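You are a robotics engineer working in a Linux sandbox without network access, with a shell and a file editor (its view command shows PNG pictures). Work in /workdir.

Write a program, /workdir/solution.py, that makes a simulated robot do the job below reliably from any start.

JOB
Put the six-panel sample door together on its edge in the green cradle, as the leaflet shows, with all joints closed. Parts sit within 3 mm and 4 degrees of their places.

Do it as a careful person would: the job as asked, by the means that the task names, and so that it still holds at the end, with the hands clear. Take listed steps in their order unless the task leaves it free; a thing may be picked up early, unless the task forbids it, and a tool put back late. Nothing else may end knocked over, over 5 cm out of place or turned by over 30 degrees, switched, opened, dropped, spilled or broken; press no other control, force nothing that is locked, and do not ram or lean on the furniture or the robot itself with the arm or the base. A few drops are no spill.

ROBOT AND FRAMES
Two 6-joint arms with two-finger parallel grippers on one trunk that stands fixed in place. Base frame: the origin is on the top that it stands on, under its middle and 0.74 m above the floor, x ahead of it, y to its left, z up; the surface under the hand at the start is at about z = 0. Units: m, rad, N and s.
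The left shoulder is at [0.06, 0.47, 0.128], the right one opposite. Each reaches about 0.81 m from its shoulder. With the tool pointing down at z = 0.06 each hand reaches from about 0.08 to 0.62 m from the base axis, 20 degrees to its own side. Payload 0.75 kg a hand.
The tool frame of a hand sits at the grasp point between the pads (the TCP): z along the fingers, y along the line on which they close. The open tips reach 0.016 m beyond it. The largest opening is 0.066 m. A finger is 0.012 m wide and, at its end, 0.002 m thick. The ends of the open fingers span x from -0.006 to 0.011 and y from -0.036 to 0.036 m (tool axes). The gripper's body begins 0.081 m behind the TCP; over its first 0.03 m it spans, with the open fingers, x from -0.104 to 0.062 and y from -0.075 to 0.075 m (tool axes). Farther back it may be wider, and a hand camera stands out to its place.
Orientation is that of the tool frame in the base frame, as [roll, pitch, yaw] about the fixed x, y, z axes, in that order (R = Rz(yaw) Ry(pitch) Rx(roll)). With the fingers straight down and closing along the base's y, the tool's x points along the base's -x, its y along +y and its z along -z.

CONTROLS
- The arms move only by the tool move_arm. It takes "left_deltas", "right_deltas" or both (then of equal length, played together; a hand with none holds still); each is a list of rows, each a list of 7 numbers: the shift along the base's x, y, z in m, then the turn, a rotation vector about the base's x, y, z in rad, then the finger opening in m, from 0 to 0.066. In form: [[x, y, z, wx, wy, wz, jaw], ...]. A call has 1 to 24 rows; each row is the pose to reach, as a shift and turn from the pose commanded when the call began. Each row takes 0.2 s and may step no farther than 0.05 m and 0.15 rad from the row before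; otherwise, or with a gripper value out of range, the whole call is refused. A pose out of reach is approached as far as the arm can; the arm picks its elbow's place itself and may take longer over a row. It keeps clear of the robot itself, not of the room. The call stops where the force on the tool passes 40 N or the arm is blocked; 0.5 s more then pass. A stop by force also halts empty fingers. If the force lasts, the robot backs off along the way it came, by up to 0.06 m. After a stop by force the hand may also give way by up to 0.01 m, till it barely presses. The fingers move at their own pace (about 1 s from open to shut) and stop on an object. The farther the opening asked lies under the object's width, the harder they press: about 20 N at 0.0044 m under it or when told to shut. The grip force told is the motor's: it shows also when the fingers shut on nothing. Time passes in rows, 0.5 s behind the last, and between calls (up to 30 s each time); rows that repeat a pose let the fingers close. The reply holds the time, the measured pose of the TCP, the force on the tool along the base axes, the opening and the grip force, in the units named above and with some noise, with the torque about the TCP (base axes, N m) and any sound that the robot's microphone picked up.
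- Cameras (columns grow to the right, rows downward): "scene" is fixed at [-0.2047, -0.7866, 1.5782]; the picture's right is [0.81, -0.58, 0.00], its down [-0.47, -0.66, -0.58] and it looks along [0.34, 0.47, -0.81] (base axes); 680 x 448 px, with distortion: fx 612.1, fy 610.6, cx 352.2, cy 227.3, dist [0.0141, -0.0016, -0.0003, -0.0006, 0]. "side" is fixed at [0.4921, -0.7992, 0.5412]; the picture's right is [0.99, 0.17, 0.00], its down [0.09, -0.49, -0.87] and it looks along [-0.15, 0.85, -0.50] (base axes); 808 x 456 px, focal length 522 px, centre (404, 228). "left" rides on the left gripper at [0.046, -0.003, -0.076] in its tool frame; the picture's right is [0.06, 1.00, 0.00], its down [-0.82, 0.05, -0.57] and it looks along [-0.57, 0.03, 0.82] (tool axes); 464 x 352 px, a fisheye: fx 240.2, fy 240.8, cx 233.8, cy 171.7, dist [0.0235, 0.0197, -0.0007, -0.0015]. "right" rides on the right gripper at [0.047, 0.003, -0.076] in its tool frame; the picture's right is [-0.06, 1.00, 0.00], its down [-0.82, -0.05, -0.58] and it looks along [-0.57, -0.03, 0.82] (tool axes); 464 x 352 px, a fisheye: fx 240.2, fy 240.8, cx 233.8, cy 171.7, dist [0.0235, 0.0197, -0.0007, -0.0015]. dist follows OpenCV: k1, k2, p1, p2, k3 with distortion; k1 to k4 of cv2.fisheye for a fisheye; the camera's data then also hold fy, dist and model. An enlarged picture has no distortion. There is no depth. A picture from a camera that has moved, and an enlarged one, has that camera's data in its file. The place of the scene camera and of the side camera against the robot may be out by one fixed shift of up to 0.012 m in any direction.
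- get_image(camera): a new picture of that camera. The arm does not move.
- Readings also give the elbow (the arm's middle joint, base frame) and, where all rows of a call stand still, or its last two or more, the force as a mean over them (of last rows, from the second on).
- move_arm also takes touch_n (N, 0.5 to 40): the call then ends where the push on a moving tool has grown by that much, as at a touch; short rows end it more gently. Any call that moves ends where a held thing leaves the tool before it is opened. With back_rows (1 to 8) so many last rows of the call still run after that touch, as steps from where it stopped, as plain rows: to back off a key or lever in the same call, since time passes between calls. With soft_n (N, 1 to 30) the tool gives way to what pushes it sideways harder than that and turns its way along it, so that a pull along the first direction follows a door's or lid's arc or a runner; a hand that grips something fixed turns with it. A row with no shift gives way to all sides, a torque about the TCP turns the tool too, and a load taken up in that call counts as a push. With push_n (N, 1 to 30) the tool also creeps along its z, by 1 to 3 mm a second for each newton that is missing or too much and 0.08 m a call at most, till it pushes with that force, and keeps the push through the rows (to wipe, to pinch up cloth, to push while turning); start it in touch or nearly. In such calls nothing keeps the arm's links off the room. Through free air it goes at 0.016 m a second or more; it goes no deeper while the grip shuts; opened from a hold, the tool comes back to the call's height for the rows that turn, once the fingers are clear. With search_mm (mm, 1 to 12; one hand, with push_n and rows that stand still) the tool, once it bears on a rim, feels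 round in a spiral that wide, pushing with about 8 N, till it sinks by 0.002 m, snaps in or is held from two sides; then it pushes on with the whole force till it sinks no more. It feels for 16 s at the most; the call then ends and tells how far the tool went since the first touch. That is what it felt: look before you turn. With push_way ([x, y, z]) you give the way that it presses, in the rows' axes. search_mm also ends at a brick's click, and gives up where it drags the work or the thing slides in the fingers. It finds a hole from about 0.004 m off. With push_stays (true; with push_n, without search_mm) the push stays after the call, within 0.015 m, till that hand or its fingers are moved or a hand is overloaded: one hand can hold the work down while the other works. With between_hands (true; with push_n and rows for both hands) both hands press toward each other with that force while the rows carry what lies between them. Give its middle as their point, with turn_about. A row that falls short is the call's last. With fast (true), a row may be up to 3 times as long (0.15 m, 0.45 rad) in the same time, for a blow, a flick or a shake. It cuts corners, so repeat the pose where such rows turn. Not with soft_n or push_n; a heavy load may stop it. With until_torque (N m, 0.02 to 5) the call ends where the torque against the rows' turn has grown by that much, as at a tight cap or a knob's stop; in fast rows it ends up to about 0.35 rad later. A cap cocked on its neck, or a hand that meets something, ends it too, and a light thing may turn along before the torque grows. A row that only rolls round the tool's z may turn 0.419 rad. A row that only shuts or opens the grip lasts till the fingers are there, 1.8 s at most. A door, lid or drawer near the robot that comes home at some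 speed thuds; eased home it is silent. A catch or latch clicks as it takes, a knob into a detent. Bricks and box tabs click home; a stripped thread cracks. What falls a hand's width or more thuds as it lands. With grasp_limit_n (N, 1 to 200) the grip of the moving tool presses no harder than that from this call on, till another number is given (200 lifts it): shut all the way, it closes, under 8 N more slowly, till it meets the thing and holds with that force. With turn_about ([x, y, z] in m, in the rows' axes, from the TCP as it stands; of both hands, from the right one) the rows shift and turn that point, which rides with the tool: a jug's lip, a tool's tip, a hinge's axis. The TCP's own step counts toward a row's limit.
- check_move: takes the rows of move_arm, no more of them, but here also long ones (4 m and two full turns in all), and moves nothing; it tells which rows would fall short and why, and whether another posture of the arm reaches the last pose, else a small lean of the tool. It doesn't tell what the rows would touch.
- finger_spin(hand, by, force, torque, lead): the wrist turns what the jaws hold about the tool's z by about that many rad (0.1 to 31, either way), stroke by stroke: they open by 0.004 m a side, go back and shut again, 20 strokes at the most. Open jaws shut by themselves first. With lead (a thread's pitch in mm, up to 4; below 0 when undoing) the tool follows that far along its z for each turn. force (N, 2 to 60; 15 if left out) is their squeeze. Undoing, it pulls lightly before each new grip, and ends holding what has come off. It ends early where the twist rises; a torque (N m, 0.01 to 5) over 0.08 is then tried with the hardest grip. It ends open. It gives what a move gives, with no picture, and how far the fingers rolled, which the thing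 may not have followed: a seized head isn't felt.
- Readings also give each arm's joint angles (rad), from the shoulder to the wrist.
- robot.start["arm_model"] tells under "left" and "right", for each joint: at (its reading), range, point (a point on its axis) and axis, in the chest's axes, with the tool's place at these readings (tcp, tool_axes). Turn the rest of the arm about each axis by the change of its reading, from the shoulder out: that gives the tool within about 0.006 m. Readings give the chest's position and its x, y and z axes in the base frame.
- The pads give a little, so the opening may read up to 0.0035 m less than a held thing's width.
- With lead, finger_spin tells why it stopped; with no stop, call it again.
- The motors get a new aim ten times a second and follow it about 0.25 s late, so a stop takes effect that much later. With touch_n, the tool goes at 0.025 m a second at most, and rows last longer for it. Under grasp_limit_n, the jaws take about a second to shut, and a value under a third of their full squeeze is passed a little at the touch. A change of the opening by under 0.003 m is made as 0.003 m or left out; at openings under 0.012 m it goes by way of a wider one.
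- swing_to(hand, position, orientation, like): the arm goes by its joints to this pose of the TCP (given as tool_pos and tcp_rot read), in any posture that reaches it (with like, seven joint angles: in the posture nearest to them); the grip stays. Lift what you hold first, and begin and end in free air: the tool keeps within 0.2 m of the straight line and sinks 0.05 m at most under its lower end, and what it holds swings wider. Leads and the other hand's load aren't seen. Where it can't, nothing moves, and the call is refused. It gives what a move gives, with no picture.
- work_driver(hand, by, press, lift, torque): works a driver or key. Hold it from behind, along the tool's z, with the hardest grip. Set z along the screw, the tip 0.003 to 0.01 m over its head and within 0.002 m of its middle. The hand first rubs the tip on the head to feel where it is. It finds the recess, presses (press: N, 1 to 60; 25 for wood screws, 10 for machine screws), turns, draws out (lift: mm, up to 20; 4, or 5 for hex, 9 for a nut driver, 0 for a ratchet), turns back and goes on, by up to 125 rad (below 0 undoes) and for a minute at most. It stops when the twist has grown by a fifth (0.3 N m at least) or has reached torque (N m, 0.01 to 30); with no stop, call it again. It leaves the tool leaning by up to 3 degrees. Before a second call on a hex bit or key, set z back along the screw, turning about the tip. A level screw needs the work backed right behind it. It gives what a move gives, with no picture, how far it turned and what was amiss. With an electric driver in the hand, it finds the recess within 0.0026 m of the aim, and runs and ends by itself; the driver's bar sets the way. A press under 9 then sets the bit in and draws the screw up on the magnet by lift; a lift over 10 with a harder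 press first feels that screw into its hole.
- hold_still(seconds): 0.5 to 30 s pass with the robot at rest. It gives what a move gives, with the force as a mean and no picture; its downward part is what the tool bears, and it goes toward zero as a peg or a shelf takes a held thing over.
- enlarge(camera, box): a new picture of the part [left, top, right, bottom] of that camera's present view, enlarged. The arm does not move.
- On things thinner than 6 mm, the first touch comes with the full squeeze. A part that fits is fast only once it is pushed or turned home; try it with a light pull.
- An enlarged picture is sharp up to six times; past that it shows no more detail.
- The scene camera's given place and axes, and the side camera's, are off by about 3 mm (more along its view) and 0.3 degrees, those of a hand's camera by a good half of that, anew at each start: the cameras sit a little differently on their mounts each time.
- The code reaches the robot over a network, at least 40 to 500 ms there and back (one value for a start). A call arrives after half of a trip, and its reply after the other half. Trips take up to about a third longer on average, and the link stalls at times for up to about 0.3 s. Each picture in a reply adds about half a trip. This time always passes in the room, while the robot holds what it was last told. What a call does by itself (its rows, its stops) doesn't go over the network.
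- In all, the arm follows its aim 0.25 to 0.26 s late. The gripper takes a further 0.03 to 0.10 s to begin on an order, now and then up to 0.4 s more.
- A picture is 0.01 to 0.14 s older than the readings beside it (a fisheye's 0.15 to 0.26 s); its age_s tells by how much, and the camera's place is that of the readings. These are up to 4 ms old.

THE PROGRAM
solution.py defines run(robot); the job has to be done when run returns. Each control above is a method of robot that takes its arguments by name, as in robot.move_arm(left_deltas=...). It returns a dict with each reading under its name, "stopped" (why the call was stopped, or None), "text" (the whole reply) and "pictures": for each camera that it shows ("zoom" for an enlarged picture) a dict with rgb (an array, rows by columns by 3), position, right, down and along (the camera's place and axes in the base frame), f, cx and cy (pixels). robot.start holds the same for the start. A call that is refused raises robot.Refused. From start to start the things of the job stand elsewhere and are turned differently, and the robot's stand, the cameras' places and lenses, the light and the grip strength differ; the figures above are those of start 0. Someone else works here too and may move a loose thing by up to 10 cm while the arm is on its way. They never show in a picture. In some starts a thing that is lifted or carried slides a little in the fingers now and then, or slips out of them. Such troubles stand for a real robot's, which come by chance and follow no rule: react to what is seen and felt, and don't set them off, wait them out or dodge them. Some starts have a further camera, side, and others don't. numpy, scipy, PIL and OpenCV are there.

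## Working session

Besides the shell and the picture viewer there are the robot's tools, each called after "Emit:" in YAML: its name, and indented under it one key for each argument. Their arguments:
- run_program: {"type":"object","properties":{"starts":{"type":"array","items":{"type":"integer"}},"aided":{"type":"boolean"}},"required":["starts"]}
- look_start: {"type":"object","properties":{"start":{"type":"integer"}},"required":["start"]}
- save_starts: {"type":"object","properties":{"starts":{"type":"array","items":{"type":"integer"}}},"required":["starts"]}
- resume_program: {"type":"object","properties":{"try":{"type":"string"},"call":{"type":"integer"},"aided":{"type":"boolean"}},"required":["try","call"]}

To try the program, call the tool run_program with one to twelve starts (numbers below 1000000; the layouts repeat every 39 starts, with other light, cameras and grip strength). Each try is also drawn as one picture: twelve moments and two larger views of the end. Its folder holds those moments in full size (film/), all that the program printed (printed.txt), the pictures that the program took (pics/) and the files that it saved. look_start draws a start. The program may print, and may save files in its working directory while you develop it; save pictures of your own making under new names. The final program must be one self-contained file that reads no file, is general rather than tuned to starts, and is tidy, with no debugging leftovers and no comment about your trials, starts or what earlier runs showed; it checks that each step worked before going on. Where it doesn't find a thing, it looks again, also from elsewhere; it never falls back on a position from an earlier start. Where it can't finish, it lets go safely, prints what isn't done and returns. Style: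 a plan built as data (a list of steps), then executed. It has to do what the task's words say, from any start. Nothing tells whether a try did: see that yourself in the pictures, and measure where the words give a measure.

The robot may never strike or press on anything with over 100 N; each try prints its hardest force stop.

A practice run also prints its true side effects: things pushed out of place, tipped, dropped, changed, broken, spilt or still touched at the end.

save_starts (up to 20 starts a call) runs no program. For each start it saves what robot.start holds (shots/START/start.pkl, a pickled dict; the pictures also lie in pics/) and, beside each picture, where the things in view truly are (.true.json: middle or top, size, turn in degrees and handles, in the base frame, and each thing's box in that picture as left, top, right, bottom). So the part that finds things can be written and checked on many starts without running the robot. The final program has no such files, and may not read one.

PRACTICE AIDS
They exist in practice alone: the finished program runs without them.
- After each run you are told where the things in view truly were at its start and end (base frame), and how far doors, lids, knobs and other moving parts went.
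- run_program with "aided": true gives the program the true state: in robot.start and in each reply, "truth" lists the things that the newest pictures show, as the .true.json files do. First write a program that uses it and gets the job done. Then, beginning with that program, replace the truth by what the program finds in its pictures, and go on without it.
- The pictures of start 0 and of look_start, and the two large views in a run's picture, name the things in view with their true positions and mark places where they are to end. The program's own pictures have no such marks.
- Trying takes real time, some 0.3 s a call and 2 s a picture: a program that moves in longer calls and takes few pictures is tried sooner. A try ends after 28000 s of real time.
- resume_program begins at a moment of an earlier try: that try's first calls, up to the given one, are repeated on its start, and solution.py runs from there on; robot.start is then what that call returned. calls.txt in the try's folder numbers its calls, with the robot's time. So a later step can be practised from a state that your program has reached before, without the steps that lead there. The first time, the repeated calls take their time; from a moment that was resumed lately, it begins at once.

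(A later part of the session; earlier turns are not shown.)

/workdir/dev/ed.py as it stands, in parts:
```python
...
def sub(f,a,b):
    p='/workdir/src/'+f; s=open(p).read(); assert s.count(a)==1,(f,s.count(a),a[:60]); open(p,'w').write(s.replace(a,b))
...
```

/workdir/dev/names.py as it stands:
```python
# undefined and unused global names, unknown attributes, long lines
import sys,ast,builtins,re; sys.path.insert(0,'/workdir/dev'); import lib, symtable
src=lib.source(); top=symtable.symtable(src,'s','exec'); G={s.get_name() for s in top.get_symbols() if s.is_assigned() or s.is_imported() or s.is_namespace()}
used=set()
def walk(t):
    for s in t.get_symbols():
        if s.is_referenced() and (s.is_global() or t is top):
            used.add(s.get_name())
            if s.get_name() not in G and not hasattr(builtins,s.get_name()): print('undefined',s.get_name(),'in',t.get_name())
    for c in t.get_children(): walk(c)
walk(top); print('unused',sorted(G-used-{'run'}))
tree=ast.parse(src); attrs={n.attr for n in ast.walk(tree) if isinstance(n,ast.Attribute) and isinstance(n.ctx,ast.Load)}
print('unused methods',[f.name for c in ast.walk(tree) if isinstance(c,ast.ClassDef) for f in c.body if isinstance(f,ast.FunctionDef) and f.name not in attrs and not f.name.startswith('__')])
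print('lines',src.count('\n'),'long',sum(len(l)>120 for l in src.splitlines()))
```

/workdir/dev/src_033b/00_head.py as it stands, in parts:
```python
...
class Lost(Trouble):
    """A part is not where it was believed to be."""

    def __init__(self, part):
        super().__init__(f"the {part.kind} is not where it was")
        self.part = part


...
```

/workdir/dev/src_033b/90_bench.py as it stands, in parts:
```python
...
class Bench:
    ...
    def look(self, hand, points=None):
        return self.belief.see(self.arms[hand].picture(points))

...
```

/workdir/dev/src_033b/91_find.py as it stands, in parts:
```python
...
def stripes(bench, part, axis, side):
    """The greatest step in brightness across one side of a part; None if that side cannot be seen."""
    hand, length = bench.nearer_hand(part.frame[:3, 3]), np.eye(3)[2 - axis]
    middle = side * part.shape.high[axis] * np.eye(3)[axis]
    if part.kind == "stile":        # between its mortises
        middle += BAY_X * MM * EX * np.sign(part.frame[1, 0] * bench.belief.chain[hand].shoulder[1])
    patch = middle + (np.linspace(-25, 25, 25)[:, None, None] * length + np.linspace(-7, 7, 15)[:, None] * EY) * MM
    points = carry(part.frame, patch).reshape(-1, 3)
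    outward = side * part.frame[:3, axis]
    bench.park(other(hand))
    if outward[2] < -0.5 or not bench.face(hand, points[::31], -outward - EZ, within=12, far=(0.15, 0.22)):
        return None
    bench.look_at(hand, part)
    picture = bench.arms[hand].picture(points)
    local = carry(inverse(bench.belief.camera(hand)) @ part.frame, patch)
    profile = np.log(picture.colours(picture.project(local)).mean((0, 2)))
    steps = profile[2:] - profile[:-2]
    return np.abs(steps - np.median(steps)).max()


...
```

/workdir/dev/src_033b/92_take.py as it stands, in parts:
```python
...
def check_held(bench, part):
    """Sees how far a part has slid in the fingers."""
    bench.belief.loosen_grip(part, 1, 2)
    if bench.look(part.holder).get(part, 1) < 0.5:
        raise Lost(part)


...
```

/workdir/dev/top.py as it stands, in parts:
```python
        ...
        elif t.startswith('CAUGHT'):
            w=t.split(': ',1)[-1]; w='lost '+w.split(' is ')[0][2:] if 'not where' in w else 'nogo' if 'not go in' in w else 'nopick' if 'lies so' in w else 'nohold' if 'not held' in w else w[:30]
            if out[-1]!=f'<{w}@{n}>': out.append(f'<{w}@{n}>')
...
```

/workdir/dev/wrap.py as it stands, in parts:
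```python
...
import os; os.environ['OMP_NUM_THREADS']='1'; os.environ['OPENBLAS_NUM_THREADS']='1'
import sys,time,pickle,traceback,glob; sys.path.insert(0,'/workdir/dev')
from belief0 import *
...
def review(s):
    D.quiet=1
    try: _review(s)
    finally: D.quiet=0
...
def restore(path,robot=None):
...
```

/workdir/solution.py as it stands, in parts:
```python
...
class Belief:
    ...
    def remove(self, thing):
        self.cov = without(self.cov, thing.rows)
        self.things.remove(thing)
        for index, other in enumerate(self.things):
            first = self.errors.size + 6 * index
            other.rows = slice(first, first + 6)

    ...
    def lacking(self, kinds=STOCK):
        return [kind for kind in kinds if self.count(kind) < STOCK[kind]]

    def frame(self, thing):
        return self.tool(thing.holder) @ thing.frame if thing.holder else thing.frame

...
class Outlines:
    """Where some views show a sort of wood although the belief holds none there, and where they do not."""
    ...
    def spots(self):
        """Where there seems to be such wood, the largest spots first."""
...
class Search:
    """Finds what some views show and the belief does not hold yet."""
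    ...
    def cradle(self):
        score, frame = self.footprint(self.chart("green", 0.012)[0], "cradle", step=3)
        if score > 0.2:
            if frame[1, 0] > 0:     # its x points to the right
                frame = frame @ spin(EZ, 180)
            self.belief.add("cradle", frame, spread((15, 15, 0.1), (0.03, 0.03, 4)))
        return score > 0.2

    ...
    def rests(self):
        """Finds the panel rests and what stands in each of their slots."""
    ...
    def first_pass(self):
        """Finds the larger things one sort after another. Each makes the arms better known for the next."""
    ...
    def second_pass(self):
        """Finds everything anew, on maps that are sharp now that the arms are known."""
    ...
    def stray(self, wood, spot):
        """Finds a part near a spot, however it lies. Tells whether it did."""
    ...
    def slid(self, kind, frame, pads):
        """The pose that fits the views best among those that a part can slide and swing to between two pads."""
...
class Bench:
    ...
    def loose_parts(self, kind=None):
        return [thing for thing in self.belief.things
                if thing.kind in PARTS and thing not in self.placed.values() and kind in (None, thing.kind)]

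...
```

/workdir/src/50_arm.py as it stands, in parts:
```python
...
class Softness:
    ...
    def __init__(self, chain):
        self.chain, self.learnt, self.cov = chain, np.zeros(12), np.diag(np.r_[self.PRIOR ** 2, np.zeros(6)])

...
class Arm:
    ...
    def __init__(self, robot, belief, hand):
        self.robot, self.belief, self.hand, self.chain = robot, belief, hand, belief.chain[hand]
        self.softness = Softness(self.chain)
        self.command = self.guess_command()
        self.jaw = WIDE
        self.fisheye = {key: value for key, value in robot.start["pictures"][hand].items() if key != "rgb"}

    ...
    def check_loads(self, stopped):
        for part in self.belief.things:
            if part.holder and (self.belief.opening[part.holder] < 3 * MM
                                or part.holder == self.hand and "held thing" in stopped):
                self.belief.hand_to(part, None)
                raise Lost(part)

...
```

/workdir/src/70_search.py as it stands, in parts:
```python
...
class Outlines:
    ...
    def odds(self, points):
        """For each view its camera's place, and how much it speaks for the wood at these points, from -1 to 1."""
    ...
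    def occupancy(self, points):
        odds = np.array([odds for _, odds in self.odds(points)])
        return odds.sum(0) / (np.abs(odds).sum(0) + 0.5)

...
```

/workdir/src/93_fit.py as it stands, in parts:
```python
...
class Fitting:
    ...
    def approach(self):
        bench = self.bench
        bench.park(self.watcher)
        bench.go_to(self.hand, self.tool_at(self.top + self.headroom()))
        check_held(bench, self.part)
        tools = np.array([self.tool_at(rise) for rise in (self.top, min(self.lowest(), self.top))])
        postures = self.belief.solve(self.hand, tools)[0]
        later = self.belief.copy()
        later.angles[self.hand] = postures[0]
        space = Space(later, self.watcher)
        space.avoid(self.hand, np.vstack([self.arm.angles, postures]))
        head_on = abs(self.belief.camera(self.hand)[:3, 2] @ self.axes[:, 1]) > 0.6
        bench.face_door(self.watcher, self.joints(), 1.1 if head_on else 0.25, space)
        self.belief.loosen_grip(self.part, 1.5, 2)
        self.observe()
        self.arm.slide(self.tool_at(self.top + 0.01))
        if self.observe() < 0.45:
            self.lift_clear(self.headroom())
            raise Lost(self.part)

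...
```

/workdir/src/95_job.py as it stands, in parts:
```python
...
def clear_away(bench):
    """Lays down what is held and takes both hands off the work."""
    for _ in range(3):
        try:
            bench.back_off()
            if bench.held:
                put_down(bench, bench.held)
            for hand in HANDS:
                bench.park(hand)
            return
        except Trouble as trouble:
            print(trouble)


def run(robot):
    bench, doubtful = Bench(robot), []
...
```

View /tmp/last.png

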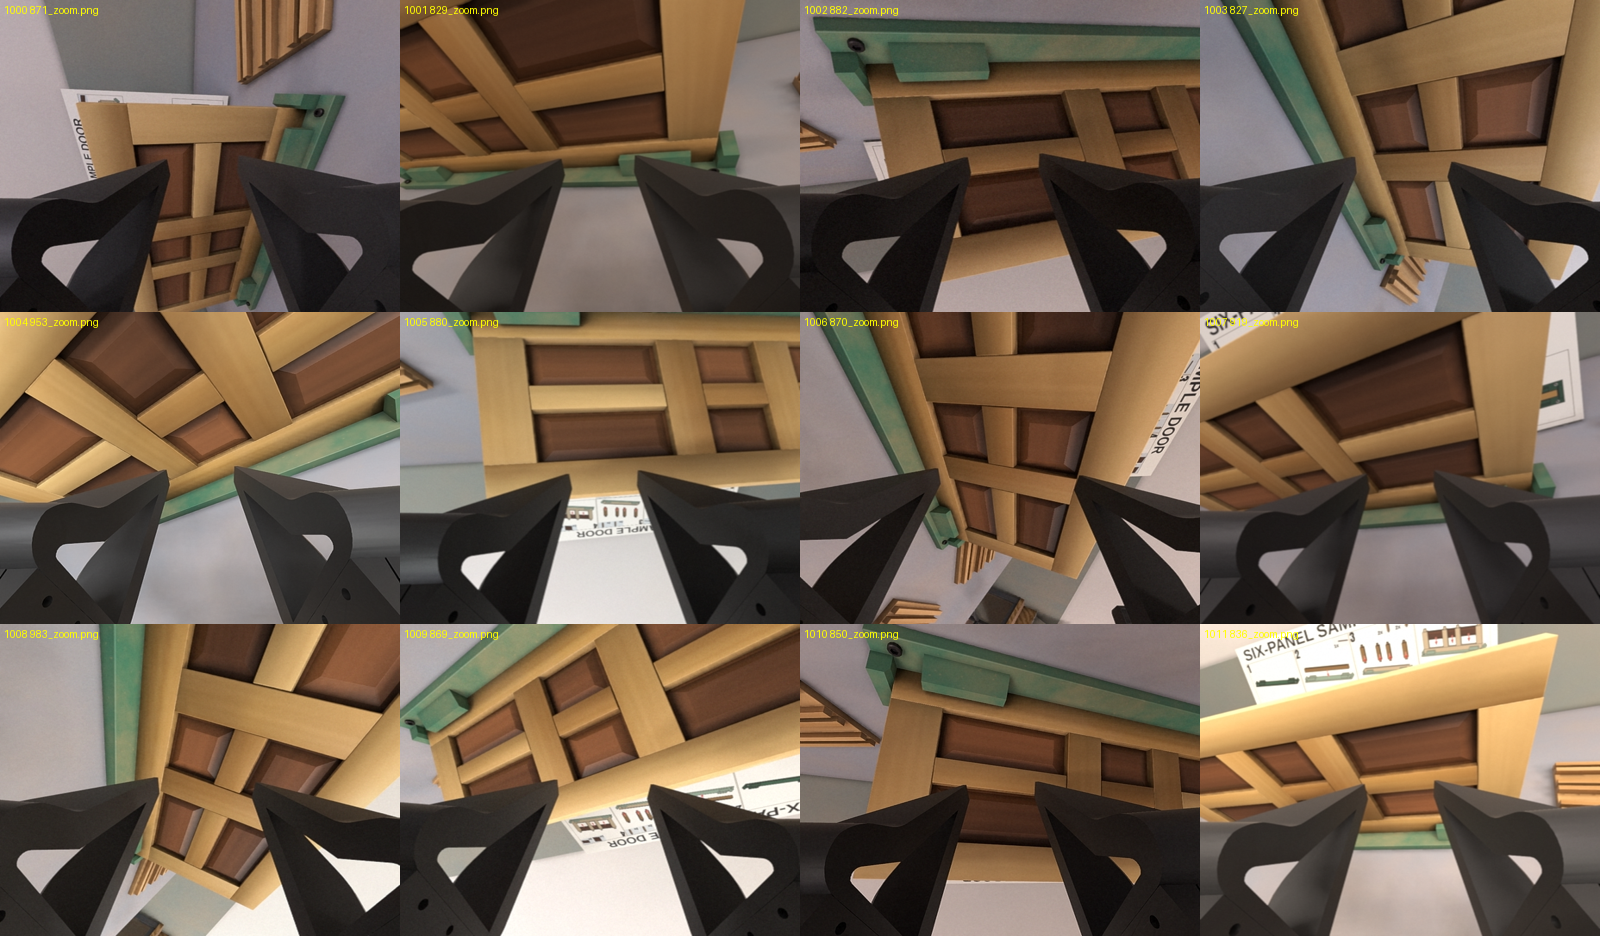

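```bash
cd /workdir && cat > /tmp/e.py <<'EOF'
import sys; sys.path.insert(0,'/workdir/dev')
from ed import *
sub('00_head.py','''    def __init__(self, part):
        super().__init__(f"the {part.kind} is not where it was")
''','''    def __init__(self, part, how="is not where it was"):
        super().__init__(f"the {part.kind} {how}")
''')
sub('50_arm.py','''                raise Lost(part)''','''                raise Lost(part, "has dropped out of the fingers")''')
sub('92_take.py','''    if bench.look(part.holder).get(part, 1) < 0.5:
        raise Lost(part)''','''    if bench.look(part.holder).get(part, 1) < 0.5:
        raise Lost(part, "is not where it was in the fingers")''')
sub('93_fit.py','''            raise Lost(self.part)''','''            raise Lost(self.part, "is not where it was in the fingers")''')
sub('95_job.py','''            raise Lost(part)''','''            raise Lost(part, "is not seen down in its place")''')
sub('70_search.py','''        odds = np.array([odds for _, odds in self.odds(points)])
''','''        odds = np.reshape([odds for _, odds in self.odds(points)], (-1, *points.shape[:-1]))
''')
sub('91_find.py','''    return np.abs(steps - np.median(steps)).max()''','''    return np.abs(steps - np.median(steps)).max() if np.isfinite(steps).all() else None''')
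sub('95_job.py','''    except Trouble as trouble:
        print(f"Giving up: {trouble}")
    finally:
        clear_away(bench)
''','''    except Exception as trouble:        # whatever it is, the hands have to end empty and clear
        print(f"Giving up: {trouble}")
    clear_away(bench)
''')
EOF
python /tmp/e.py; sed -i "s/'lost '+w.split(' is ')\[0\]\[2:\] if 'not where' in w/'slid' if 'was in the fingers' in w else 'unseen' if 'not seen down' in w else 'gone' if 'dropped out' in w else 'lost '+w.split(' is ')[0][4:] if 'not where' in w/" dev/top.py; sed -n 120,200p dev/wrap.py; cat dev/t_stray.py | head -40
```

```text
    q0=s.angles; c0=s.chain.solve(s.command)[0]; sag=s.softness.learnt
    r=_follow(s,path,pace,free,**k)
    record('follow',D.n,s.hand,q0,c0,np.array(path[-2:]),None,s.angles,sag,pace,free,getattr(s.belief.held_by(s.hand),'kind',None),r)
    if not free: log('push',s.hand[0],'lag',six(gap(s.chain.tool(s.angles),s.chain.tool(path[-1]))),'F',r1(D.reply[s.hand+'_contact_force']),state(s.belief))
    return r
Arm.follow=follow
for n in('make_room','survey','shove','track_down','straddle','pick','hand_over','grasp','relocate','find_groove','let_go','press_down','put_down','find_in_door','find_in_hand','check_door','stripes','is_seated','start_afresh'):
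    if hasattr(door,n): traced(door,n,n in('stripes','is_seated','check_door'))
_relocate=door.relocate
def relocate(job,step,part):
    checkpoint(job,f'{PLAN_INDEX[step.name]}_{job.belief.things.index(part)}_{D.n}'); log('LOST',part.kind,r1(job.belief.frame(part)[:3,3]*1e3,0))
    old=set(job.belief.things); _relocate(job,step,part)
    for t in set(job.belief.things)-old: log('FOUND',t.kind,r1(t.frame[:3,3]*1e3,0),'up',r1(t.frame[2,:3],2))
door.relocate=relocate; PLAN_INDEX={s.name:i for i,s in enumerate(PLAN)}
traced(Fitting,'approach')
_survey=door.survey
def survey(job):
    _survey(job); s=int(os.getcwd().split('start')[-1]) if 'start' in os.getcwd() else None
    log('SURVEYED lacking',job.belief.lacking())
door.survey=survey
_go=Bench.go
def go(b,*a):
    D.carrying=1
    try: return _go(b,*a)
    finally: D.carrying=0
Bench.go=go
_stroke=Fitting.stroke
def stroke(s,gates):
    log('stroke',[round(g.height*1e3) for g in gates],'aim',r1(s.aim.best(gates)*1e3)); r=_stroke(s,gates); log('stroked',r,r1(s.offsets()*1e3)); return r
Fitting.stroke=stroke
door.print=lambda *a: log('CAUGHT',*a)
def checkpoint(job,tag):
    rs={h:a.robot for h,a in job.arms.items()}
    for a in job.arms.values(): a.robot=None
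    os.makedirs('ck',exist_ok=True); sh=[(t,t.shape) for t in job.belief.things]
    for t,_ in sh: t.shape=None
    pickle.dump((job,D.n),open(f'ck/{tag}.pkl','wb'))
    for t,s in sh: t.shape=s
    for h,a in job.arms.items(): a.robot=rs[h]
    log('CHECKPOINT',tag)
def restore(path,robot=None):
    job,n=pickle.load(open(path,'rb')); vars(job).setdefault('heading',np.zeros(3)); [vars(c).setdefault('shunned',[]) for c in job.belief.chain.values()]
    for t in job.belief.things:
        t.shape=SHAPES[t.kind]
        for k,v in vars(Thing(t.kind,None,None)).items(): vars(t).setdefault(k,v)
    for a in job.arms.values():
        if len(a.softness.cov)==12: a.softness.cov=np.pad(a.softness.cov,(0,6))
    if robot is not None:
        for a in job.arms.values(): a.robot=robot
        D.n=n; D.job=job
    return job
def begin(robot):
    """a new job, or the checkpoint that fits a resumed try"""
    r=R(robot)
    if 'arm_model' in robot.start and robot.start.get('clock',0)<1:
        record('start',{a:b for a,b in robot.start.items() if a!='pictures'},{c:{a:b for a,b in p.items() if a!='rgb'} for c,p in robot.start['pictures'].items()})
        D.job=Bench(r); return D.job,None
    def miss(p):
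        b=restore(p).belief; return sum(np.linalg.norm(b.chain[h].tool(b.angles[h])-read_tool(robot.start,h)) for h in HANDS)
    path=min(open('/workdir/dev/resume.txt').read().split(),key=miss); return restore(path,r),os.path.basename(path)[:-4]

def load_views(run,B,lo,hi):
    """the Views of a run between two call numbers"""
    views=[]; last=None; recs=records(run); first=next(r[1] for r in recs if r[0]=='call')
    files=sorted(glob.glob(f'/workdir/runs/{run}/pics/*_zoom.png'),key=lambda f:int(os.path.basename(f).split('_')[0]))
    calls=[r for r in recs if r[0]=='call']; zooms=[r for r in calls if r[2]=='enlarge']; files=files[len(files)-len(zooms):]; F={r[1]:f for r,f in zip(zooms,files)}
    for _,n,k,kw,o,pics in calls:
        if k=='move_arm': last=o
        elif lo<=n<=hi and last:
            d=dict(pics['zoom'],rgb=np.array(Image.open(F[n]).convert('RGB'))); b=B.copy()
            for h in HANDS: b.angles[h]=b.chain[h].solve(read_tool(last,h))[0]; b.opening[h]=last[h+'_gripper_width']
            v=View(b,Picture(kw['camera'],d)); v.n=n; views.append(v)
    return views
def overlay(B,views,size=None):
    ims=[]
    for v in views:
        f=v.recall(B.copy()).fit(v.picture,range(len(B.things)))
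        im=draw(v.picture,f.edges,f.matched) if f else v.picture.rgb.clip(0,255).astype(np.uint8)
        cv2.putText(im,str(getattr(v,'n','')),(4,16),0,.55,(255,255,0),1,cv2.LINE_AA); ims.append(im)
    return ims
def compare(B,s,skip=()):
import sys; sys.path.insert(0,'/workdir/dev')
from wrap import *
run,ck,lo,hi=sys.argv[1],sys.argv[2],int(sys.argv[3]),int(sys.argv[4])
job=restore(f'/workdir/runs/{run}/ck/{ck}.pkl'); B=job.belief; part=B.things[int(ck.split('_')[1])]; B.remove(part)
views=load_views(run,B,lo,hi); print(part.kind,r1(part.frame[:3,3]*1e3),[v.n for v in views]); t0=time.time()
S=Search(B,views); S.review(); wood=part.shape.material[0]
sp=Outlines(B,views,wood).spots(); print([r1(p*1e3,0) for p in sp],time.time()-t0)
_w=Search.weigh
def weigh(s,g,v):
    m,r=_w(s,g,v); print('  ',g.kind,r1(g.frame[:3,3]*1e3,0),'up',r1(g.frame[2,:3],2),f'merit {m:.1f}',r1(r.frame[:3,3]*1e3,0),r1(r.frame[2,:3],2),r1(Outlines(B,v,wood).cover(SHAPES[g.kind],r.frame[None])[:,0]*1e4)); return m,r
Search.weigh=weigh
for p in sp:
    t=S.stray(wood,p); print(r1(p*1e3,0),t and (r1(t.frame[:3,3]*1e3),r1(t.frame[2,:3],2)),time.time()-t0)
    if t: sheet(overlay(B,S.best_views(t.frame[:3,3],6)),3); break
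```

```bash
cd /workdir && cat > dev/t_empty.py <<'EOF'
import sys; sys.path.insert(0,'/workdir/dev')
from wrap import *
job=restore('/workdir/runs/034_start57/ck/6.pkl'); B=job.belief
for kind in ('small panel','long muntin'):
    part=job.loose_parts(kind)[0]; B.remove(part)
    S=Search(B,[],[(part.kind,part.frame)]); S.review(); wood=part.shape.material[0]
    print(Outlines(B,[],wood).spots(), S.stray(wood,part.frame[:3,3]), S.slid(kind,part.frame,part.frame)[:3,3])
S=Search(B,[]); print(S.cradle()); S.rests(); S.first_pass(); S.second_pass(); print(B.lacking())
EOF
cd /tmp && python /workdir/dev/t_empty.py; cd /workdir; python dev/names.py; cp dev/driver.py solution.py; cat dev/drops.txt
```

```text
[] False [ 0.17 -0.28  0.04]
[] False [0.48 0.35 0.01]
False
['leaflet', 'rest', 'stile', 'end rail', 'middle rail', 'long muntin', 'short muntin', 'large panel', 'small panel']
unused []
unused methods []
lines 2760 long 0
dict(seed=1,p=[0]*15)
```

Emit:
run_program:
  starts: [1008,1012,1013,1014,1015,1016,1017,1018,1019,1020,1021,1022]

```text
start 1008: the program ran to its end; ended at 1468 s after 784 calls; force stops 0; side effects: none; picture: runs/036_start1008/film.png
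truly, at the start (base frame, m): door stile middle [0.195, 0.039, 0.01], turned -106.0 degrees; door stile middle [0.324, 0.011, 0.01], turned -92.0 degrees; end rail middle [0.31, 0.27, 0.01], turned -91.0 degrees; middle rail middle [0.265, 0.419, 0.01], turned -91.0 degrees; middle rail middle [0.399, 0.36, 0.01], turned -83.0 degrees; end rail middle [0.379, 0.492, 0.01], turned -77.0 degrees; long muntin middle [0.514, 0.139, 0.012], turned -122.0 degrees; short muntin middle [0.558, 0.334, 0.012], turned 125.0 degrees; long muntin middle [0.075, 0.244, 0.012], turned 71.0 degrees; large door panel middle [0.287, -0.34, 0.042], turned -113.0 degrees; small door panel middle [0.198, -0.302, 0.042], turned -113.0 degrees; large door panel middle [0.243, -0.321, 0.042], turned -113.0 degrees; large door panel middle [0.494, -0.326, 0.042], turned -105.0 degrees; small door panel middle [0.541, -0.338, 0.042], turned -105.0 degrees; large door panel middle [0.448, -0.313, 0.042], turned -105.0 degrees; panel rest middle [0.243, -0.321, 0.01], turned -113.0 degrees
truly, at the end (base frame, m): door stile middle [0.403, 0.021, 0.186], turned -90.0 degrees; door stile middle [0.403, 0.021, 0.028], turned -90.0 degrees; end rail middle [0.403, -0.161, 0.107], turned 89.0 degrees; middle rail middle [0.403, -0.023, 0.107], turned -90.0 degrees; middle rail middle [0.403, 0.065, 0.107], turned -90.0 degrees; end rail middle [0.403, 0.203, 0.107], turned -90.0 degrees; long muntin middle [0.403, -0.091, 0.107], turned 90.0 degrees; short muntin middle [0.403, 0.021, 0.107], turned 90.0 degrees; long muntin middle [0.403, 0.133, 0.107], turned -90.0 degrees; large door panel middle [0.403, -0.091, 0.069], turned 90.0 degrees; small door panel middle [0.403, 0.02, 0.069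], turned 90.0 degrees; large door panel middle [0.403, 0.133, 0.069], turned -90.0 degrees; large door panel middle [0.403, 0.133, 0.144], turned -90.0 degrees; small door panel middle [0.403, 0.021, 0.144], turned -90.0 degrees; large door panel middle [0.403, -0.091, 0.144], turned -90.0 degrees; panel rest middle [0.243, -0.321, 0.01], turned -113.0 degrees
doubtful []
calls 784 real 2036 cpu 102

start 1012: the program ran to its end; ended at 1452 s after 761 calls; force stops 0; side effects: none; picture: runs/036_start1012/film.png
truly, at the start (base frame, m): door stile middle [0.226, 0.002, 0.01], turned -85.0 degrees; door stile middle [0.325, 0.043, 0.01], turned -91.0 degrees; end rail middle [0.299, 0.29, 0.01], turned -91.0 degrees; middle rail middle [0.341, 0.437, 0.01], turned -88.0 degrees; middle rail middle [0.394, 0.364, 0.01], turned -106.0 degrees; end rail middle [0.317, 0.508, 0.01], turned -103.0 degrees; long muntin middle [0.456, 0.271, 0.012], turned -1.0 degrees; short muntin middle [0.552, 0.46, 0.012], turned -133.0 degrees; long muntin middle [0.62, 0.325, 0.012], turned 120.0 degrees; large door panel middle [0.25, -0.33, 0.042], turned -110.0 degrees; small door panel middle [0.16, -0.298, 0.042], turned -110.0 degrees; large door panel middle [0.205, -0.314, 0.042], turned -110.0 degrees; large door panel middle [0.445, -0.341, 0.042], turned -89.0 degrees; small door panel middle [0.493, -0.34, 0.042], turned -89.0 degrees; large door panel middle [0.397, -0.341, 0.042], turned -89.0 degrees; panel rest middle [0.205, -0.314, 0.01], turned -110.0 degrees
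truly, at the end (base frame, m): door stile middle [0.403, 0.02, 0.186], turned -90.0 degrees; door stile middle [0.403, 0.02, 0.028], turned -90.0 degrees; end rail middle [0.403, 0.202, 0.107], turned -90.0 degrees; middle rail middle [0.403, -0.024, 0.107], turned -90.0 degrees; middle rail middle [0.403, 0.064, 0.107], turned -90.0 degrees; end rail middle [0.403, -0.162, 0.107], turned 90.0 degrees; long muntin middle [0.403, 0.132, 0.107], turned 90.0 degrees; short muntin middle [0.404, 0.02, 0.107], turned 90.0 degrees; long muntin middle [0.404, -0.092, 0.107], turned -90.0 degrees; large door panel middle [0.403, 0.132, 0.144], turned -90.0 degrees; small door panel middle [0.403, 0.02, 0.144], turned 90.0 degrees; large door panel middle [0.403, -0.092, 0.144], turned 90.0 degrees; large door panel middle [0.403, 0.132, 0.069], turned 90.0 degrees; small door panel middle [0.403, 0.02, 0.069], turned -90.0 degrees; large door panel middle [0.403, -0.092, 0.069], turned -90.0 degrees; panel rest middle [0.444, -0.34, 0.01], turned -89.0 degrees
doubtful []
calls 761 real 1979 cpu 102

start 1013: the program ran to its end; ended at 1501 s after 813 calls; force stops 0; side effects: none; picture: runs/036_start1013/film.png
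truly, at the start (base frame, m): door stile middle [0.241, 0.017, 0.01], turned -90.0 degrees; door stile middle [0.31, 0.01, 0.01], turned -90.0 degrees; end rail middle [0.384, 0.275, 0.01], turned -79.0 degrees; middle rail middle [0.285, 0.426, 0.01], turned -84.0 degrees; middle rail middle [0.31, 0.355, 0.01], turned -89.0 degrees; end rail middle [0.276, 0.494, 0.01], turned -84.0 degrees; long muntin middle [0.476, 0.407, 0.012], turned -78.0 degrees; short muntin middle [0.598, 0.434, 0.012], turned 0.0 degrees; long muntin middle [0.487, 0.553, 0.012], turned 149.0 degrees; large door panel middle [0.329, -0.294, 0.042], turned -75.0 degrees; small door panel middle [0.236, -0.319, 0.042], turned -75.0 degrees; large door panel middle [0.282, -0.306, 0.042], turned -75.0 degrees; large door panel middle [0.512, -0.335, 0.042], turned -108.0 degrees; small door panel middle [0.557, -0.35, 0.042], turned -108.0 degrees; large door panel middle [0.466, -0.32, 0.042], turned -108.0 degrees; panel rest middle [0.282, -0.306, 0.01], turned -75.0 degrees
truly, at the end (base frame, m): door stile middle [0.403, 0.021, 0.186], turned -90.0 degrees; door stile middle [0.403, 0.021, 0.028], turned -90.0 degrees; end rail middle [0.403, 0.203, 0.107], turned -90.0 degrees; middle rail middle [0.403, -0.023, 0.107], turned -90.0 degrees; middle rail middle [0.403, 0.065, 0.107], turned -90.0 degrees; end rail middle [0.403, -0.161, 0.107], turned 90.0 degrees; long muntin middle [0.403, 0.133, 0.107], turned 90.0 degrees; short muntin middle [0.403, 0.021, 0.107], turned -90.0 degrees; long muntin middle [0.403, -0.091, 0.107], turned 90.0 degrees; large door panel middle [0.403, 0.133, 0.144], turned -90.0 degrees; small door panel middle [0.403, 0.021, 0.069], turned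 90.0 degrees; large door panel middle [0.403, -0.09, 0.144], turned 90.0 degrees; large door panel middle [0.403, -0.092, 0.069], turned -90.0 degrees; small door panel middle [0.403, 0.021, 0.144], turned -90.0 degrees; large door panel middle [0.403, 0.133, 0.069], turned -90.0 degrees; panel rest middle [0.281, -0.307, 0.01], turned -75.0 degrees
doubtful []
calls 813 real 2061 cpu 118

start 1014: the program ran to its end; ended at 2010 s after 1002 calls; force stops 0; side effects: none; picture: runs/036_start1014/film.png
truly, at the start (base frame, m): door stile middle [0.21, 0.015, 0.01], turned -96.0 degrees; door stile middle [0.308, 0.023, 0.01], turned -95.0 degrees; end rail middle [0.329, 0.29, 0.01], turned -93.0 degrees; middle rail middle [0.405, 0.41, 0.01], turned -96.0 degrees; middle rail middle [0.209, 0.345, 0.01], turned -89.0 degrees; end rail middle [0.252, 0.512, 0.01], turned -109.0 degrees; long muntin middle [0.66, 0.423, 0.012], turned 118.0 degrees; short muntin middle [0.495, 0.569, 0.012], turned 85.0 degrees; long muntin middle [0.521, -0.039, 0.012], turned -99.0 degrees; large door panel middle [0.276, -0.302, 0.042], turned -88.0 degrees; small door panel middle [0.181, -0.306, 0.042], turned -88.0 degrees; large door panel middle [0.228, -0.304, 0.042], turned -88.0 degrees; large door panel middle [0.519, -0.332, 0.042], turned -90.0 degrees; small door panel middle [0.567, -0.333, 0.042], turned -90.0 degrees; large door panel middle [0.471, -0.332, 0.042], turned -90.0 degrees; panel rest middle [0.228, -0.304, 0.01], turned -88.0 degrees
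truly, at the end (base frame, m): door stile middle [0.403, 0.019, 0.186], turned -90.0 degrees; door stile middle [0.403, 0.019, 0.028], turned -90.0 degrees; end rail middle [0.403, 0.201, 0.107], turned -90.0 degrees; middle rail middle [0.403, -0.025, 0.107], turned 90.0 degrees; middle rail middle [0.403, 0.063, 0.107], turned -90.0 degrees; end rail middle [0.403, -0.163, 0.107], turned 90.0 degrees; long muntin middle [0.403, 0.131, 0.107], turned 90.0 degrees; short muntin middle [0.403, 0.019, 0.107], turned -90.0 degrees; long muntin middle [0.403, -0.093, 0.107], turned -90.0 degrees; large door panel middle [0.403, -0.093, 0.069], turned 90.0 degrees; small door panel middle [0.403, 0.019, 0.069], turned 90.0 degrees; large door panel middle [0.403, 0.131, 0.069], turned -90.0 degrees; large door panel middle [0.403, -0.093, 0.144], turned -90.0 degrees; small door panel middle [0.403, 0.019, 0.144], turned -90.0 degrees; large door panel middle [0.403, 0.13, 0.144], turned -90.0 degrees; panel rest middle [0.23, -0.304, 0.01], turned -88.0 degrees
doubtful []
calls 1002 real 2552 cpu 168

start 1015: the program ran to its end; ended at 1496 s after 776 calls; force stops 0; side effects: none; picture: runs/036_start1015/film.png
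truly, at the start (base frame, m): door stile middle [0.206, 0.039, 0.01], turned -99.0 degrees; door stile middle [0.335, -0.007, 0.01], turned -90.0 degrees; end rail middle [0.335, 0.284, 0.01], turned -88.0 degrees; middle rail middle [0.386, 0.432, 0.01], turned -91.0 degrees; middle rail middle [0.361, 0.354, 0.01], turned -78.0 degrees; end rail middle [0.28, 0.491, 0.01], turned -88.0 degrees; long muntin middle [0.526, 0.503, 0.012], turned -55.0 degrees; short muntin middle [0.542, 0.376, 0.012], turned -74.0 degrees; long muntin middle [0.476, 0.147, 0.012], turned 119.0 degrees; large door panel middle [0.324, -0.312, 0.042], turned -83.0 degrees; small door panel middle [0.229, -0.323, 0.042], turned -83.0 degrees; large door panel middle [0.276, -0.317, 0.042], turned -83.0 degrees; large door panel middle [0.548, -0.289, 0.042], turned -94.0 degrees; small door panel middle [0.596, -0.292, 0.042], turned -94.0 degrees; large door panel middle [0.5, -0.285, 0.042], turned -94.0 degrees; door leaflet middle [0.642, 0.059, 0.133], turned -90.0 degrees
truly, at the end (base frame, m): door stile middle [0.403, 0.02, 0.186], turned -90.0 degrees; door stile middle [0.403, 0.02, 0.028], turned -90.0 degrees; end rail middle [0.403, 0.202, 0.107], turned -90.0 degrees; middle rail middle [0.403, 0.064, 0.107], turned -90.0 degrees; middle rail middle [0.403, -0.024, 0.107], turned -90.0 degrees; end rail middle [0.404, -0.162, 0.107], turned 90.0 degrees; long muntin middle [0.403, -0.092, 0.107], turned -90.0 degrees; short muntin middle [0.403, 0.02, 0.107], turned -90.0 degrees; long muntin middle [0.403, 0.133, 0.107], turned -90.0 degrees; large door panel middle [0.403, 0.133, 0.069], turned 90.0 degrees; small door panel middle [0.403, 0.019, 0.069], turned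 90.0 degrees; large door panel middle [0.403, -0.092, 0.069], turned 90.0 degrees; large door panel middle [0.403, -0.093, 0.144], turned -90.0 degrees; small door panel middle [0.403, 0.021, 0.144], turned -90.0 degrees; large door panel middle [0.403, 0.133, 0.144], turned -90.0 degrees; panel rest middle [0.277, -0.317, 0.01], turned -83.0 degrees
doubtful []
calls 776 real 1996 cpu 103

start 1016: the program ran to its end; ended at 1812 s after 928 calls; force stops 0; side effects: none; picture: runs/036_start1016/film.png
truly, at the start (base frame, m): door stile middle [0.196, 0.016, 0.01], turned -81.0 degrees; door stile middle [0.303, 0.025, 0.01], turned -91.0 degrees; end rail middle [0.271, 0.274, 0.01], turned -95.0 degrees; middle rail middle [0.365, 0.447, 0.01], turned -101.0 degrees; middle rail middle [0.235, 0.374, 0.01], turned -95.0 degrees; end rail middle [0.337, 0.531, 0.01], turned -84.0 degrees; long muntin middle [0.459, 0.04, 0.012], turned -93.0 degrees; short muntin middle [0.455, 0.369, 0.012], turned -160.0 degrees; long muntin middle [0.469, 0.271, 0.012], turned 1.0 degrees; large door panel middle [0.253, -0.283, 0.042], turned -84.0 degrees; small door panel middle [0.157, -0.292, 0.042], turned -84.0 degrees; large door panel middle [0.205, -0.287, 0.042], turned -84.0 degrees; large door panel middle [0.463, -0.306, 0.042], turned -113.0 degrees; small door panel middle [0.508, -0.324, 0.042], turned -113.0 degrees; large door panel middle [0.419, -0.287, 0.042], turned -113.0 degrees; panel rest middle [0.205, -0.287, 0.01], turned -84.0 degrees
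truly, at the end (base frame, m): door stile middle [0.403, 0.021, 0.186], turned -90.0 degrees; door stile middle [0.403, 0.02, 0.028], turned -90.0 degrees; end rail middle [0.403, 0.202, 0.107], turned -90.0 degrees; middle rail middle [0.403, 0.064, 0.107], turned -90.0 degrees; middle rail middle [0.403, -0.024, 0.107], turned -90.0 degrees; end rail middle [0.403, -0.162, 0.107], turned 90.0 degrees; long muntin middle [0.403, 0.133, 0.107], turned -90.0 degrees; short muntin middle [0.403, 0.02, 0.107], turned -90.0 degrees; long muntin middle [0.403, -0.092, 0.107], turned -90.0 degrees; large door panel middle [0.403, 0.133, 0.069], turned -90.0 degrees; small door panel middle [0.403, 0.02, 0.069], turned 90.0 degrees; large door panel middle [0.403, -0.092, 0.144], turned 90.0 degrees; large door panel middle [0.403, -0.092, 0.069], turned -90.0 degrees; small door panel middle [0.403, 0.021, 0.144], turned -90.0 degrees; large door panel middle [0.403, 0.133, 0.144], turned -90.0 degrees; panel rest middle [0.464, -0.306, 0.01], turned -113.0 degrees
doubtful []
calls 928 real 2300 cpu 167

start 1017: the program ran to its end; ended at 1713 s after 869 calls; force stops 0; side effects: none; picture: runs/036_start1017/film.png
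truly, at the start (base frame, m): door stile middle [0.211, -0.036, 0.01], turned -78.0 degrees; door stile middle [0.325, -0.052, 0.01], turned -87.0 degrees; end rail middle [0.241, 0.217, 0.01], turned -101.0 degrees; middle rail middle [0.268, 0.365, 0.01], turned -98.0 degrees; middle rail middle [0.359, 0.293, 0.01], turned -93.0 degrees; end rail middle [0.302, 0.459, 0.01], turned -85.0 degrees; long muntin middle [0.443, 0.458, 0.012], turned 80.0 degrees; short muntin middle [0.566, 0.466, 0.012], turned 89.0 degrees; long muntin middle [0.542, 0.291, 0.012], turned -91.0 degrees; large door panel middle [0.324, -0.396, 0.042], turned -121.0 degrees; small door panel middle [0.241, -0.347, 0.042], turned -121.0 degrees; large door panel middle [0.283, -0.372, 0.042], turned -121.0 degrees; large door panel middle [0.477, -0.351, 0.042], turned -76.0 degrees; small door panel middle [0.523, -0.339, 0.042], turned -76.0 degrees; large door panel middle [0.43, -0.362, 0.042], turned -76.0 degrees; panel rest middle [0.283, -0.372, 0.01], turned -121.0 degrees
truly, at the end (base frame, m): door stile middle [0.403, -0.029, 0.186], turned -90.0 degrees; door stile middle [0.403, -0.029, 0.028], turned -90.0 degrees; end rail middle [0.403, 0.153, 0.107], turned -90.0 degrees; middle rail middle [0.403, -0.073, 0.107], turned -90.0 degrees; middle rail middle [0.403, 0.015, 0.107], turned -90.0 degrees; end rail middle [0.404, -0.211, 0.107], turned 90.0 degrees; long muntin middle [0.403, 0.083, 0.107], turned -90.0 degrees; short muntin middle [0.403, -0.029, 0.107], turned -90.0 degrees; long muntin middle [0.404, -0.141, 0.107], turned 90.0 degrees; large door panel middle [0.403, 0.082, 0.144], turned -90.0 degrees; small door panel middle [0.403, -0.029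, 0.144], turned 90.0 degrees; large door panel middle [0.404, -0.141, 0.144], turned 90.0 degrees; large door panel middle [0.403, -0.141, 0.069], turned -90.0 degrees; small door panel middle [0.403, -0.029, 0.069], turned -90.0 degrees; large door panel middle [0.403, 0.083, 0.069], turned 90.0 degrees; panel rest middle [0.282, -0.371, 0.01], turned -121.0 degrees
doubtful []
calls 869 real 2297 cpu 124

start 1018: the program ran to its end; ended at 1347 s after 775 calls; force stops 0; side effects: none; picture: runs/036_start1018/film.png
truly, at the start (base frame, m): door stile middle [0.213, -0.022, 0.01], turned -80.0 degrees; door stile middle [0.32, 0.024, 0.01], turned -93.0 degrees; end rail middle [0.285, 0.273, 0.01], turned -87.0 degrees; middle rail middle [0.305, 0.44, 0.01], turned -81.0 degrees; middle rail middle [0.266, 0.351, 0.01], turned -95.0 degrees; end rail middle [0.286, 0.527, 0.01], turned -90.0 degrees; long muntin middle [0.498, 0.295, 0.012], turned -105.0 degrees; short muntin middle [0.446, 0.475, 0.012], turned -179.0 degrees; long muntin middle [0.589, 0.311, 0.012], turned 120.0 degrees; large door panel middle [0.347, -0.337, 0.042], turned -82.0 degrees; small door panel middle [0.252, -0.351, 0.042], turned -82.0 degrees; large door panel middle [0.299, -0.344, 0.042], turned -82.0 degrees; large door panel middle [0.495, -0.33, 0.042], turned -65.0 degrees; small door panel middle [0.539, -0.31, 0.042], turned -65.0 degrees; large door panel middle [0.452, -0.35, 0.042], turned -65.0 degrees; panel rest middle [0.299, -0.344, 0.01], turned -82.0 degrees
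truly, at the end (base frame, m): door stile middle [0.403, 0.021, 0.186], turned -90.0 degrees; door stile middle [0.403, 0.02, 0.028], turned -90.0 degrees; end rail middle [0.403, 0.203, 0.107], turned -90.0 degrees; middle rail middle [0.403, 0.065, 0.107], turned -90.0 degrees; middle rail middle [0.403, -0.023, 0.107], turned -90.0 degrees; end rail middle [0.403, -0.162, 0.107], turned 90.0 degrees; long muntin middle [0.403, 0.133, 0.107], turned -90.0 degrees; short muntin middle [0.403, 0.021, 0.107], turned -90.0 degrees; long muntin middle [0.403, -0.091, 0.107], turned -90.0 degrees; large door panel middle [0.403, 0.133, 0.144], turned -90.0 degrees; small door panel middle [0.403, 0.021, 0.069], turned 90.0 degrees; large door panel middle [0.403, 0.133, 0.069], turned -90.0 degrees; large door panel middle [0.403, -0.091, 0.144], turned 90.0 degrees; small door panel middle [0.403, 0.021, 0.144], turned 90.0 degrees; large door panel middle [0.403, -0.092, 0.069], turned 90.0 degrees; panel rest middle [0.298, -0.345, 0.01], turned -82.0 degrees
doubtful []
calls 775 real 1896 cpu 104

start 1019: the program ran to its end; ended at 1461 s after 839 calls; force stops 0; side effects: none; picture: runs/036_start1019/film.png
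truly, at the start (base frame, m): door stile middle [0.229, 0.04, 0.01], turned -96.0 degrees; door stile middle [0.308, 0.023, 0.01], turned -90.0 degrees; end rail middle [0.3, 0.298, 0.01], turned -89.0 degrees; middle rail middle [0.313, 0.419, 0.01], turned -91.0 degrees; middle rail middle [0.313, 0.351, 0.01], turned -90.0 degrees; end rail middle [0.251, 0.495, 0.01], turned -78.0 degrees; long muntin middle [0.513, 0.133, 0.012], turned 87.0 degrees; short muntin middle [0.465, 0.449, 0.012], turned -41.0 degrees; long muntin middle [0.565, 0.317, 0.012], turned 58.0 degrees; large door panel middle [0.311, -0.308, 0.042], turned -96.0 degrees; small door panel middle [0.215, -0.297, 0.042], turned -96.0 degrees; large door panel middle [0.263, -0.302, 0.042], turned -96.0 degrees; large door panel middle [0.524, -0.291, 0.042], turned -86.0 degrees; small door panel middle [0.572, -0.287, 0.042], turned -86.0 degrees; large door panel middle [0.476, -0.294, 0.042], turned -86.0 degrees; panel rest middle [0.263, -0.302, 0.01], turned -96.0 degrees
truly, at the end (base frame, m): door stile middle [0.403, 0.02, 0.186], turned -90.0 degrees; door stile middle [0.403, 0.02, 0.028], turned -90.0 degrees; end rail middle [0.403, -0.162, 0.107], turned 90.0 degrees; middle rail middle [0.403, 0.064, 0.107], turned -90.0 degrees; middle rail middle [0.403, -0.024, 0.107], turned -90.0 degrees; end rail middle [0.403, 0.202, 0.107], turned -90.0 degrees; long muntin middle [0.403, -0.092, 0.107], turned -90.0 degrees; short muntin middle [0.403, 0.02, 0.107], turned 90.0 degrees; long muntin middle [0.403, 0.132, 0.107], turned -90.0 degrees; large door panel middle [0.403, 0.132, 0.144], turned -90.0 degrees; small door panel middle [0.403, 0.02, 0.069], turned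 90.0 degrees; large door panel middle [0.403, -0.092, 0.069], turned 90.0 degrees; large door panel middle [0.403, -0.092, 0.144], turned -90.0 degrees; small door panel middle [0.403, 0.019, 0.144], turned -90.0 degrees; large door panel middle [0.403, 0.132, 0.069], turned 90.0 degrees; panel rest middle [0.264, -0.302, 0.01], turned -96.0 degrees
doubtful []
calls 839 real 1983 cpu 144

start 1020: the program ran to its end; ended at 1722 s after 875 calls; force stops 0; side effects: none; picture: runs/036_start1020/film.png
truly, at the start (base frame, m): door stile middle [0.233, 0.003, 0.01], turned -81.0 degrees; door stile middle [0.326, 0.028, 0.01], turned -89.0 degrees; end rail middle [0.317, 0.287, 0.01], turned -93.0 degrees; middle rail middle [0.34, 0.414, 0.01], turned -87.0 degrees; middle rail middle [0.292, 0.353, 0.01], turned -89.0 degrees; end rail middle [0.302, 0.49, 0.01], turned -83.0 degrees; long muntin middle [0.469, 0.314, 0.012], turned 104.0 degrees; short muntin middle [0.559, 0.512, 0.012], turned -170.0 degrees; long muntin middle [0.597, 0.321, 0.012], turned 4.0 degrees; large door panel middle [0.273, -0.311, 0.042], turned -98.0 degrees; small door panel middle [0.178, -0.297, 0.042], turned -98.0 degrees; large door panel middle [0.225, -0.304, 0.042], turned -98.0 degrees; large door panel middle [0.514, -0.292, 0.042], turned -90.0 degrees; small door panel middle [0.562, -0.292, 0.042], turned -90.0 degrees; large door panel middle [0.466, -0.291, 0.042], turned -90.0 degrees; panel rest middle [0.225, -0.304, 0.01], turned -98.0 degrees
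truly, at the end (base frame, m): door stile middle [0.403, 0.02, 0.186], turned -90.0 degrees; door stile middle [0.403, 0.02, 0.028], turned -90.0 degrees; end rail middle [0.403, 0.202, 0.107], turned -90.0 degrees; middle rail middle [0.403, 0.064, 0.107], turned -90.0 degrees; middle rail middle [0.403, -0.024, 0.107], turned -90.0 degrees; end rail middle [0.403, -0.162, 0.107], turned 90.0 degrees; long muntin middle [0.403, 0.132, 0.107], turned -90.0 degrees; short muntin middle [0.403, 0.02, 0.107], turned 90.0 degrees; long muntin middle [0.403, -0.092, 0.107], turned 90.0 degrees; large door panel middle [0.403, -0.092, 0.069], turned -90.0 degrees; small door panel middle [0.403, 0.02, 0.069], turned 90.0 degrees; large door panel middle [0.403, -0.091, 0.144], turned 90.0 degrees; large door panel middle [0.403, 0.132, 0.144], turned -90.0 degrees; small door panel middle [0.403, 0.02, 0.144], turned -90.0 degrees; large door panel middle [0.403, 0.132, 0.069], turned -90.0 degrees; panel rest middle [0.225, -0.304, 0.01], turned -99.0 degrees
doubtful []
calls 875 real 2279 cpu 126

start 1021: the program ran to its end; ended at 1375 s after 774 calls; force stops 0; side effects: none; picture: runs/036_start1021/film.png
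truly, at the start (base frame, m): door stile middle [0.195, 0.022, 0.01], turned -91.0 degrees; door stile middle [0.317, 0.016, 0.01], turned -90.0 degrees; end rail middle [0.328, 0.268, 0.01], turned -82.0 degrees; middle rail middle [0.304, 0.425, 0.01], turned -85.0 degrees; middle rail middle [0.392, 0.358, 0.01], turned -96.0 degrees; end rail middle [0.358, 0.512, 0.01], turned -104.0 degrees; long muntin middle [0.581, 0.527, 0.012], turned -16.0 degrees; short muntin middle [0.584, 0.395, 0.012], turned -47.0 degrees; long muntin middle [0.564, 0.303, 0.012], turned -168.0 degrees; large door panel middle [0.276, -0.288, 0.042], turned -88.0 degrees; small door panel middle [0.18, -0.292, 0.042], turned -88.0 degrees; large door panel middle [0.228, -0.29, 0.042], turned -88.0 degrees; large door panel middle [0.539, -0.295, 0.042], turned -101.0 degrees; small door panel middle [0.586, -0.304, 0.042], turned -101.0 degrees; large door panel middle [0.492, -0.286, 0.042], turned -101.0 degrees; panel rest middle [0.228, -0.29, 0.01], turned -88.0 degrees
truly, at the end (base frame, m): door stile middle [0.403, 0.02, 0.186], turned -90.0 degrees; door stile middle [0.403, 0.02, 0.028], turned -90.0 degrees; end rail middle [0.403, -0.162, 0.107], turned 89.0 degrees; middle rail middle [0.403, -0.024, 0.107], turned -90.0 degrees; middle rail middle [0.403, 0.064, 0.107], turned -90.0 degrees; end rail middle [0.403, 0.202, 0.107], turned -90.0 degrees; long muntin middle [0.403, -0.092, 0.107], turned -90.0 degrees; short muntin middle [0.403, 0.02, 0.107], turned -90.0 degrees; long muntin middle [0.403, 0.132, 0.107], turned 90.0 degrees; large door panel middle [0.403, -0.092, 0.069], turned 90.0 degrees; small door panel middle [0.403, 0.02, 0.069],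 turned 90.0 degrees; large door panel middle [0.403, 0.132, 0.069], turned -90.0 degrees; large door panel middle [0.403, 0.132, 0.144], turned -90.0 degrees; small door panel middle [0.403, 0.02, 0.144], turned -90.0 degrees; large door panel middle [0.403, -0.092, 0.144], turned -90.0 degrees; panel rest middle [0.227, -0.29, 0.01], turned -88.0 degrees
doubtful []
calls 774 real 1874 cpu 101

start 1022: the program ran to its end; ended at 1481 s after 840 calls; force stops 0; side effects: none; picture: runs/036_start1022/film.png
truly, at the start (base frame, m): door stile middle [0.222, -0.003, 0.01], turned -78.0 degrees; door stile middle [0.32, -0.035, 0.01], turned -91.0 degrees; end rail middle [0.293, 0.238, 0.01], turned -84.0 degrees; middle rail middle [0.392, 0.373, 0.01], turned -96.0 degrees; middle rail middle [0.287, 0.305, 0.01], turned -86.0 degrees; end rail middle [0.346, 0.447, 0.01], turned -90.0 degrees; long muntin middle [0.616, 0.469, 0.012], turned 27.0 degrees; short muntin middle [0.471, 0.14, 0.012], turned -149.0 degrees; long muntin middle [0.569, 0.349, 0.012], turned -72.0 degrees; large door panel middle [0.3, -0.326, 0.042], turned -77.0 degrees; small door panel middle [0.206, -0.348, 0.042], turned -77.0 degrees; large door panel middle [0.253, -0.337, 0.042], turned -77.0 degrees; large door panel middle [0.532, -0.356, 0.042], turned -116.0 degrees; small door panel middle [0.575, -0.378, 0.042], turned -116.0 degrees; large door panel middle [0.489, -0.335, 0.042], turned -116.0 degrees; panel rest middle [0.253, -0.337, 0.01], turned -77.0 degrees
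truly, at the end (base frame, m): door stile middle [0.403, -0.03, 0.186], turned -90.0 degrees; door stile middle [0.403, -0.031, 0.028], turned -90.0 degrees; end rail middle [0.403, -0.212, 0.107], turned 90.0 degrees; middle rail middle [0.403, 0.014, 0.107], turned -90.0 degrees; middle rail middle [0.403, -0.074, 0.107], turned -90.0 degrees; end rail middle [0.403, 0.152, 0.107], turned -90.0 degrees; long muntin middle [0.403, -0.142, 0.107], turned 90.0 degrees; short muntin middle [0.403, -0.03, 0.107], turned 90.0 degrees; long muntin middle [0.403, 0.082, 0.107], turned -90.0 degrees; large door panel middle [0.403, -0.143, 0.069], turned 90.0 degrees; small door panel middle [0.403, -0.03, 0.144], turned 90.0 degrees; large door panel middle [0.403, -0.142, 0.144], turned 90.0 degrees; large door panel middle [0.403, 0.082, 0.144], turned -90.0 degrees; small door panel middle [0.403, -0.03, 0.069], turned -90.0 degrees; large door panel middle [0.403, 0.082, 0.069], turned 90.0 degrees; panel rest middle [0.252, -0.337, 0.01], turned -77.0 degrees
doubtful []
calls 840 real 1983 cpu 123
```

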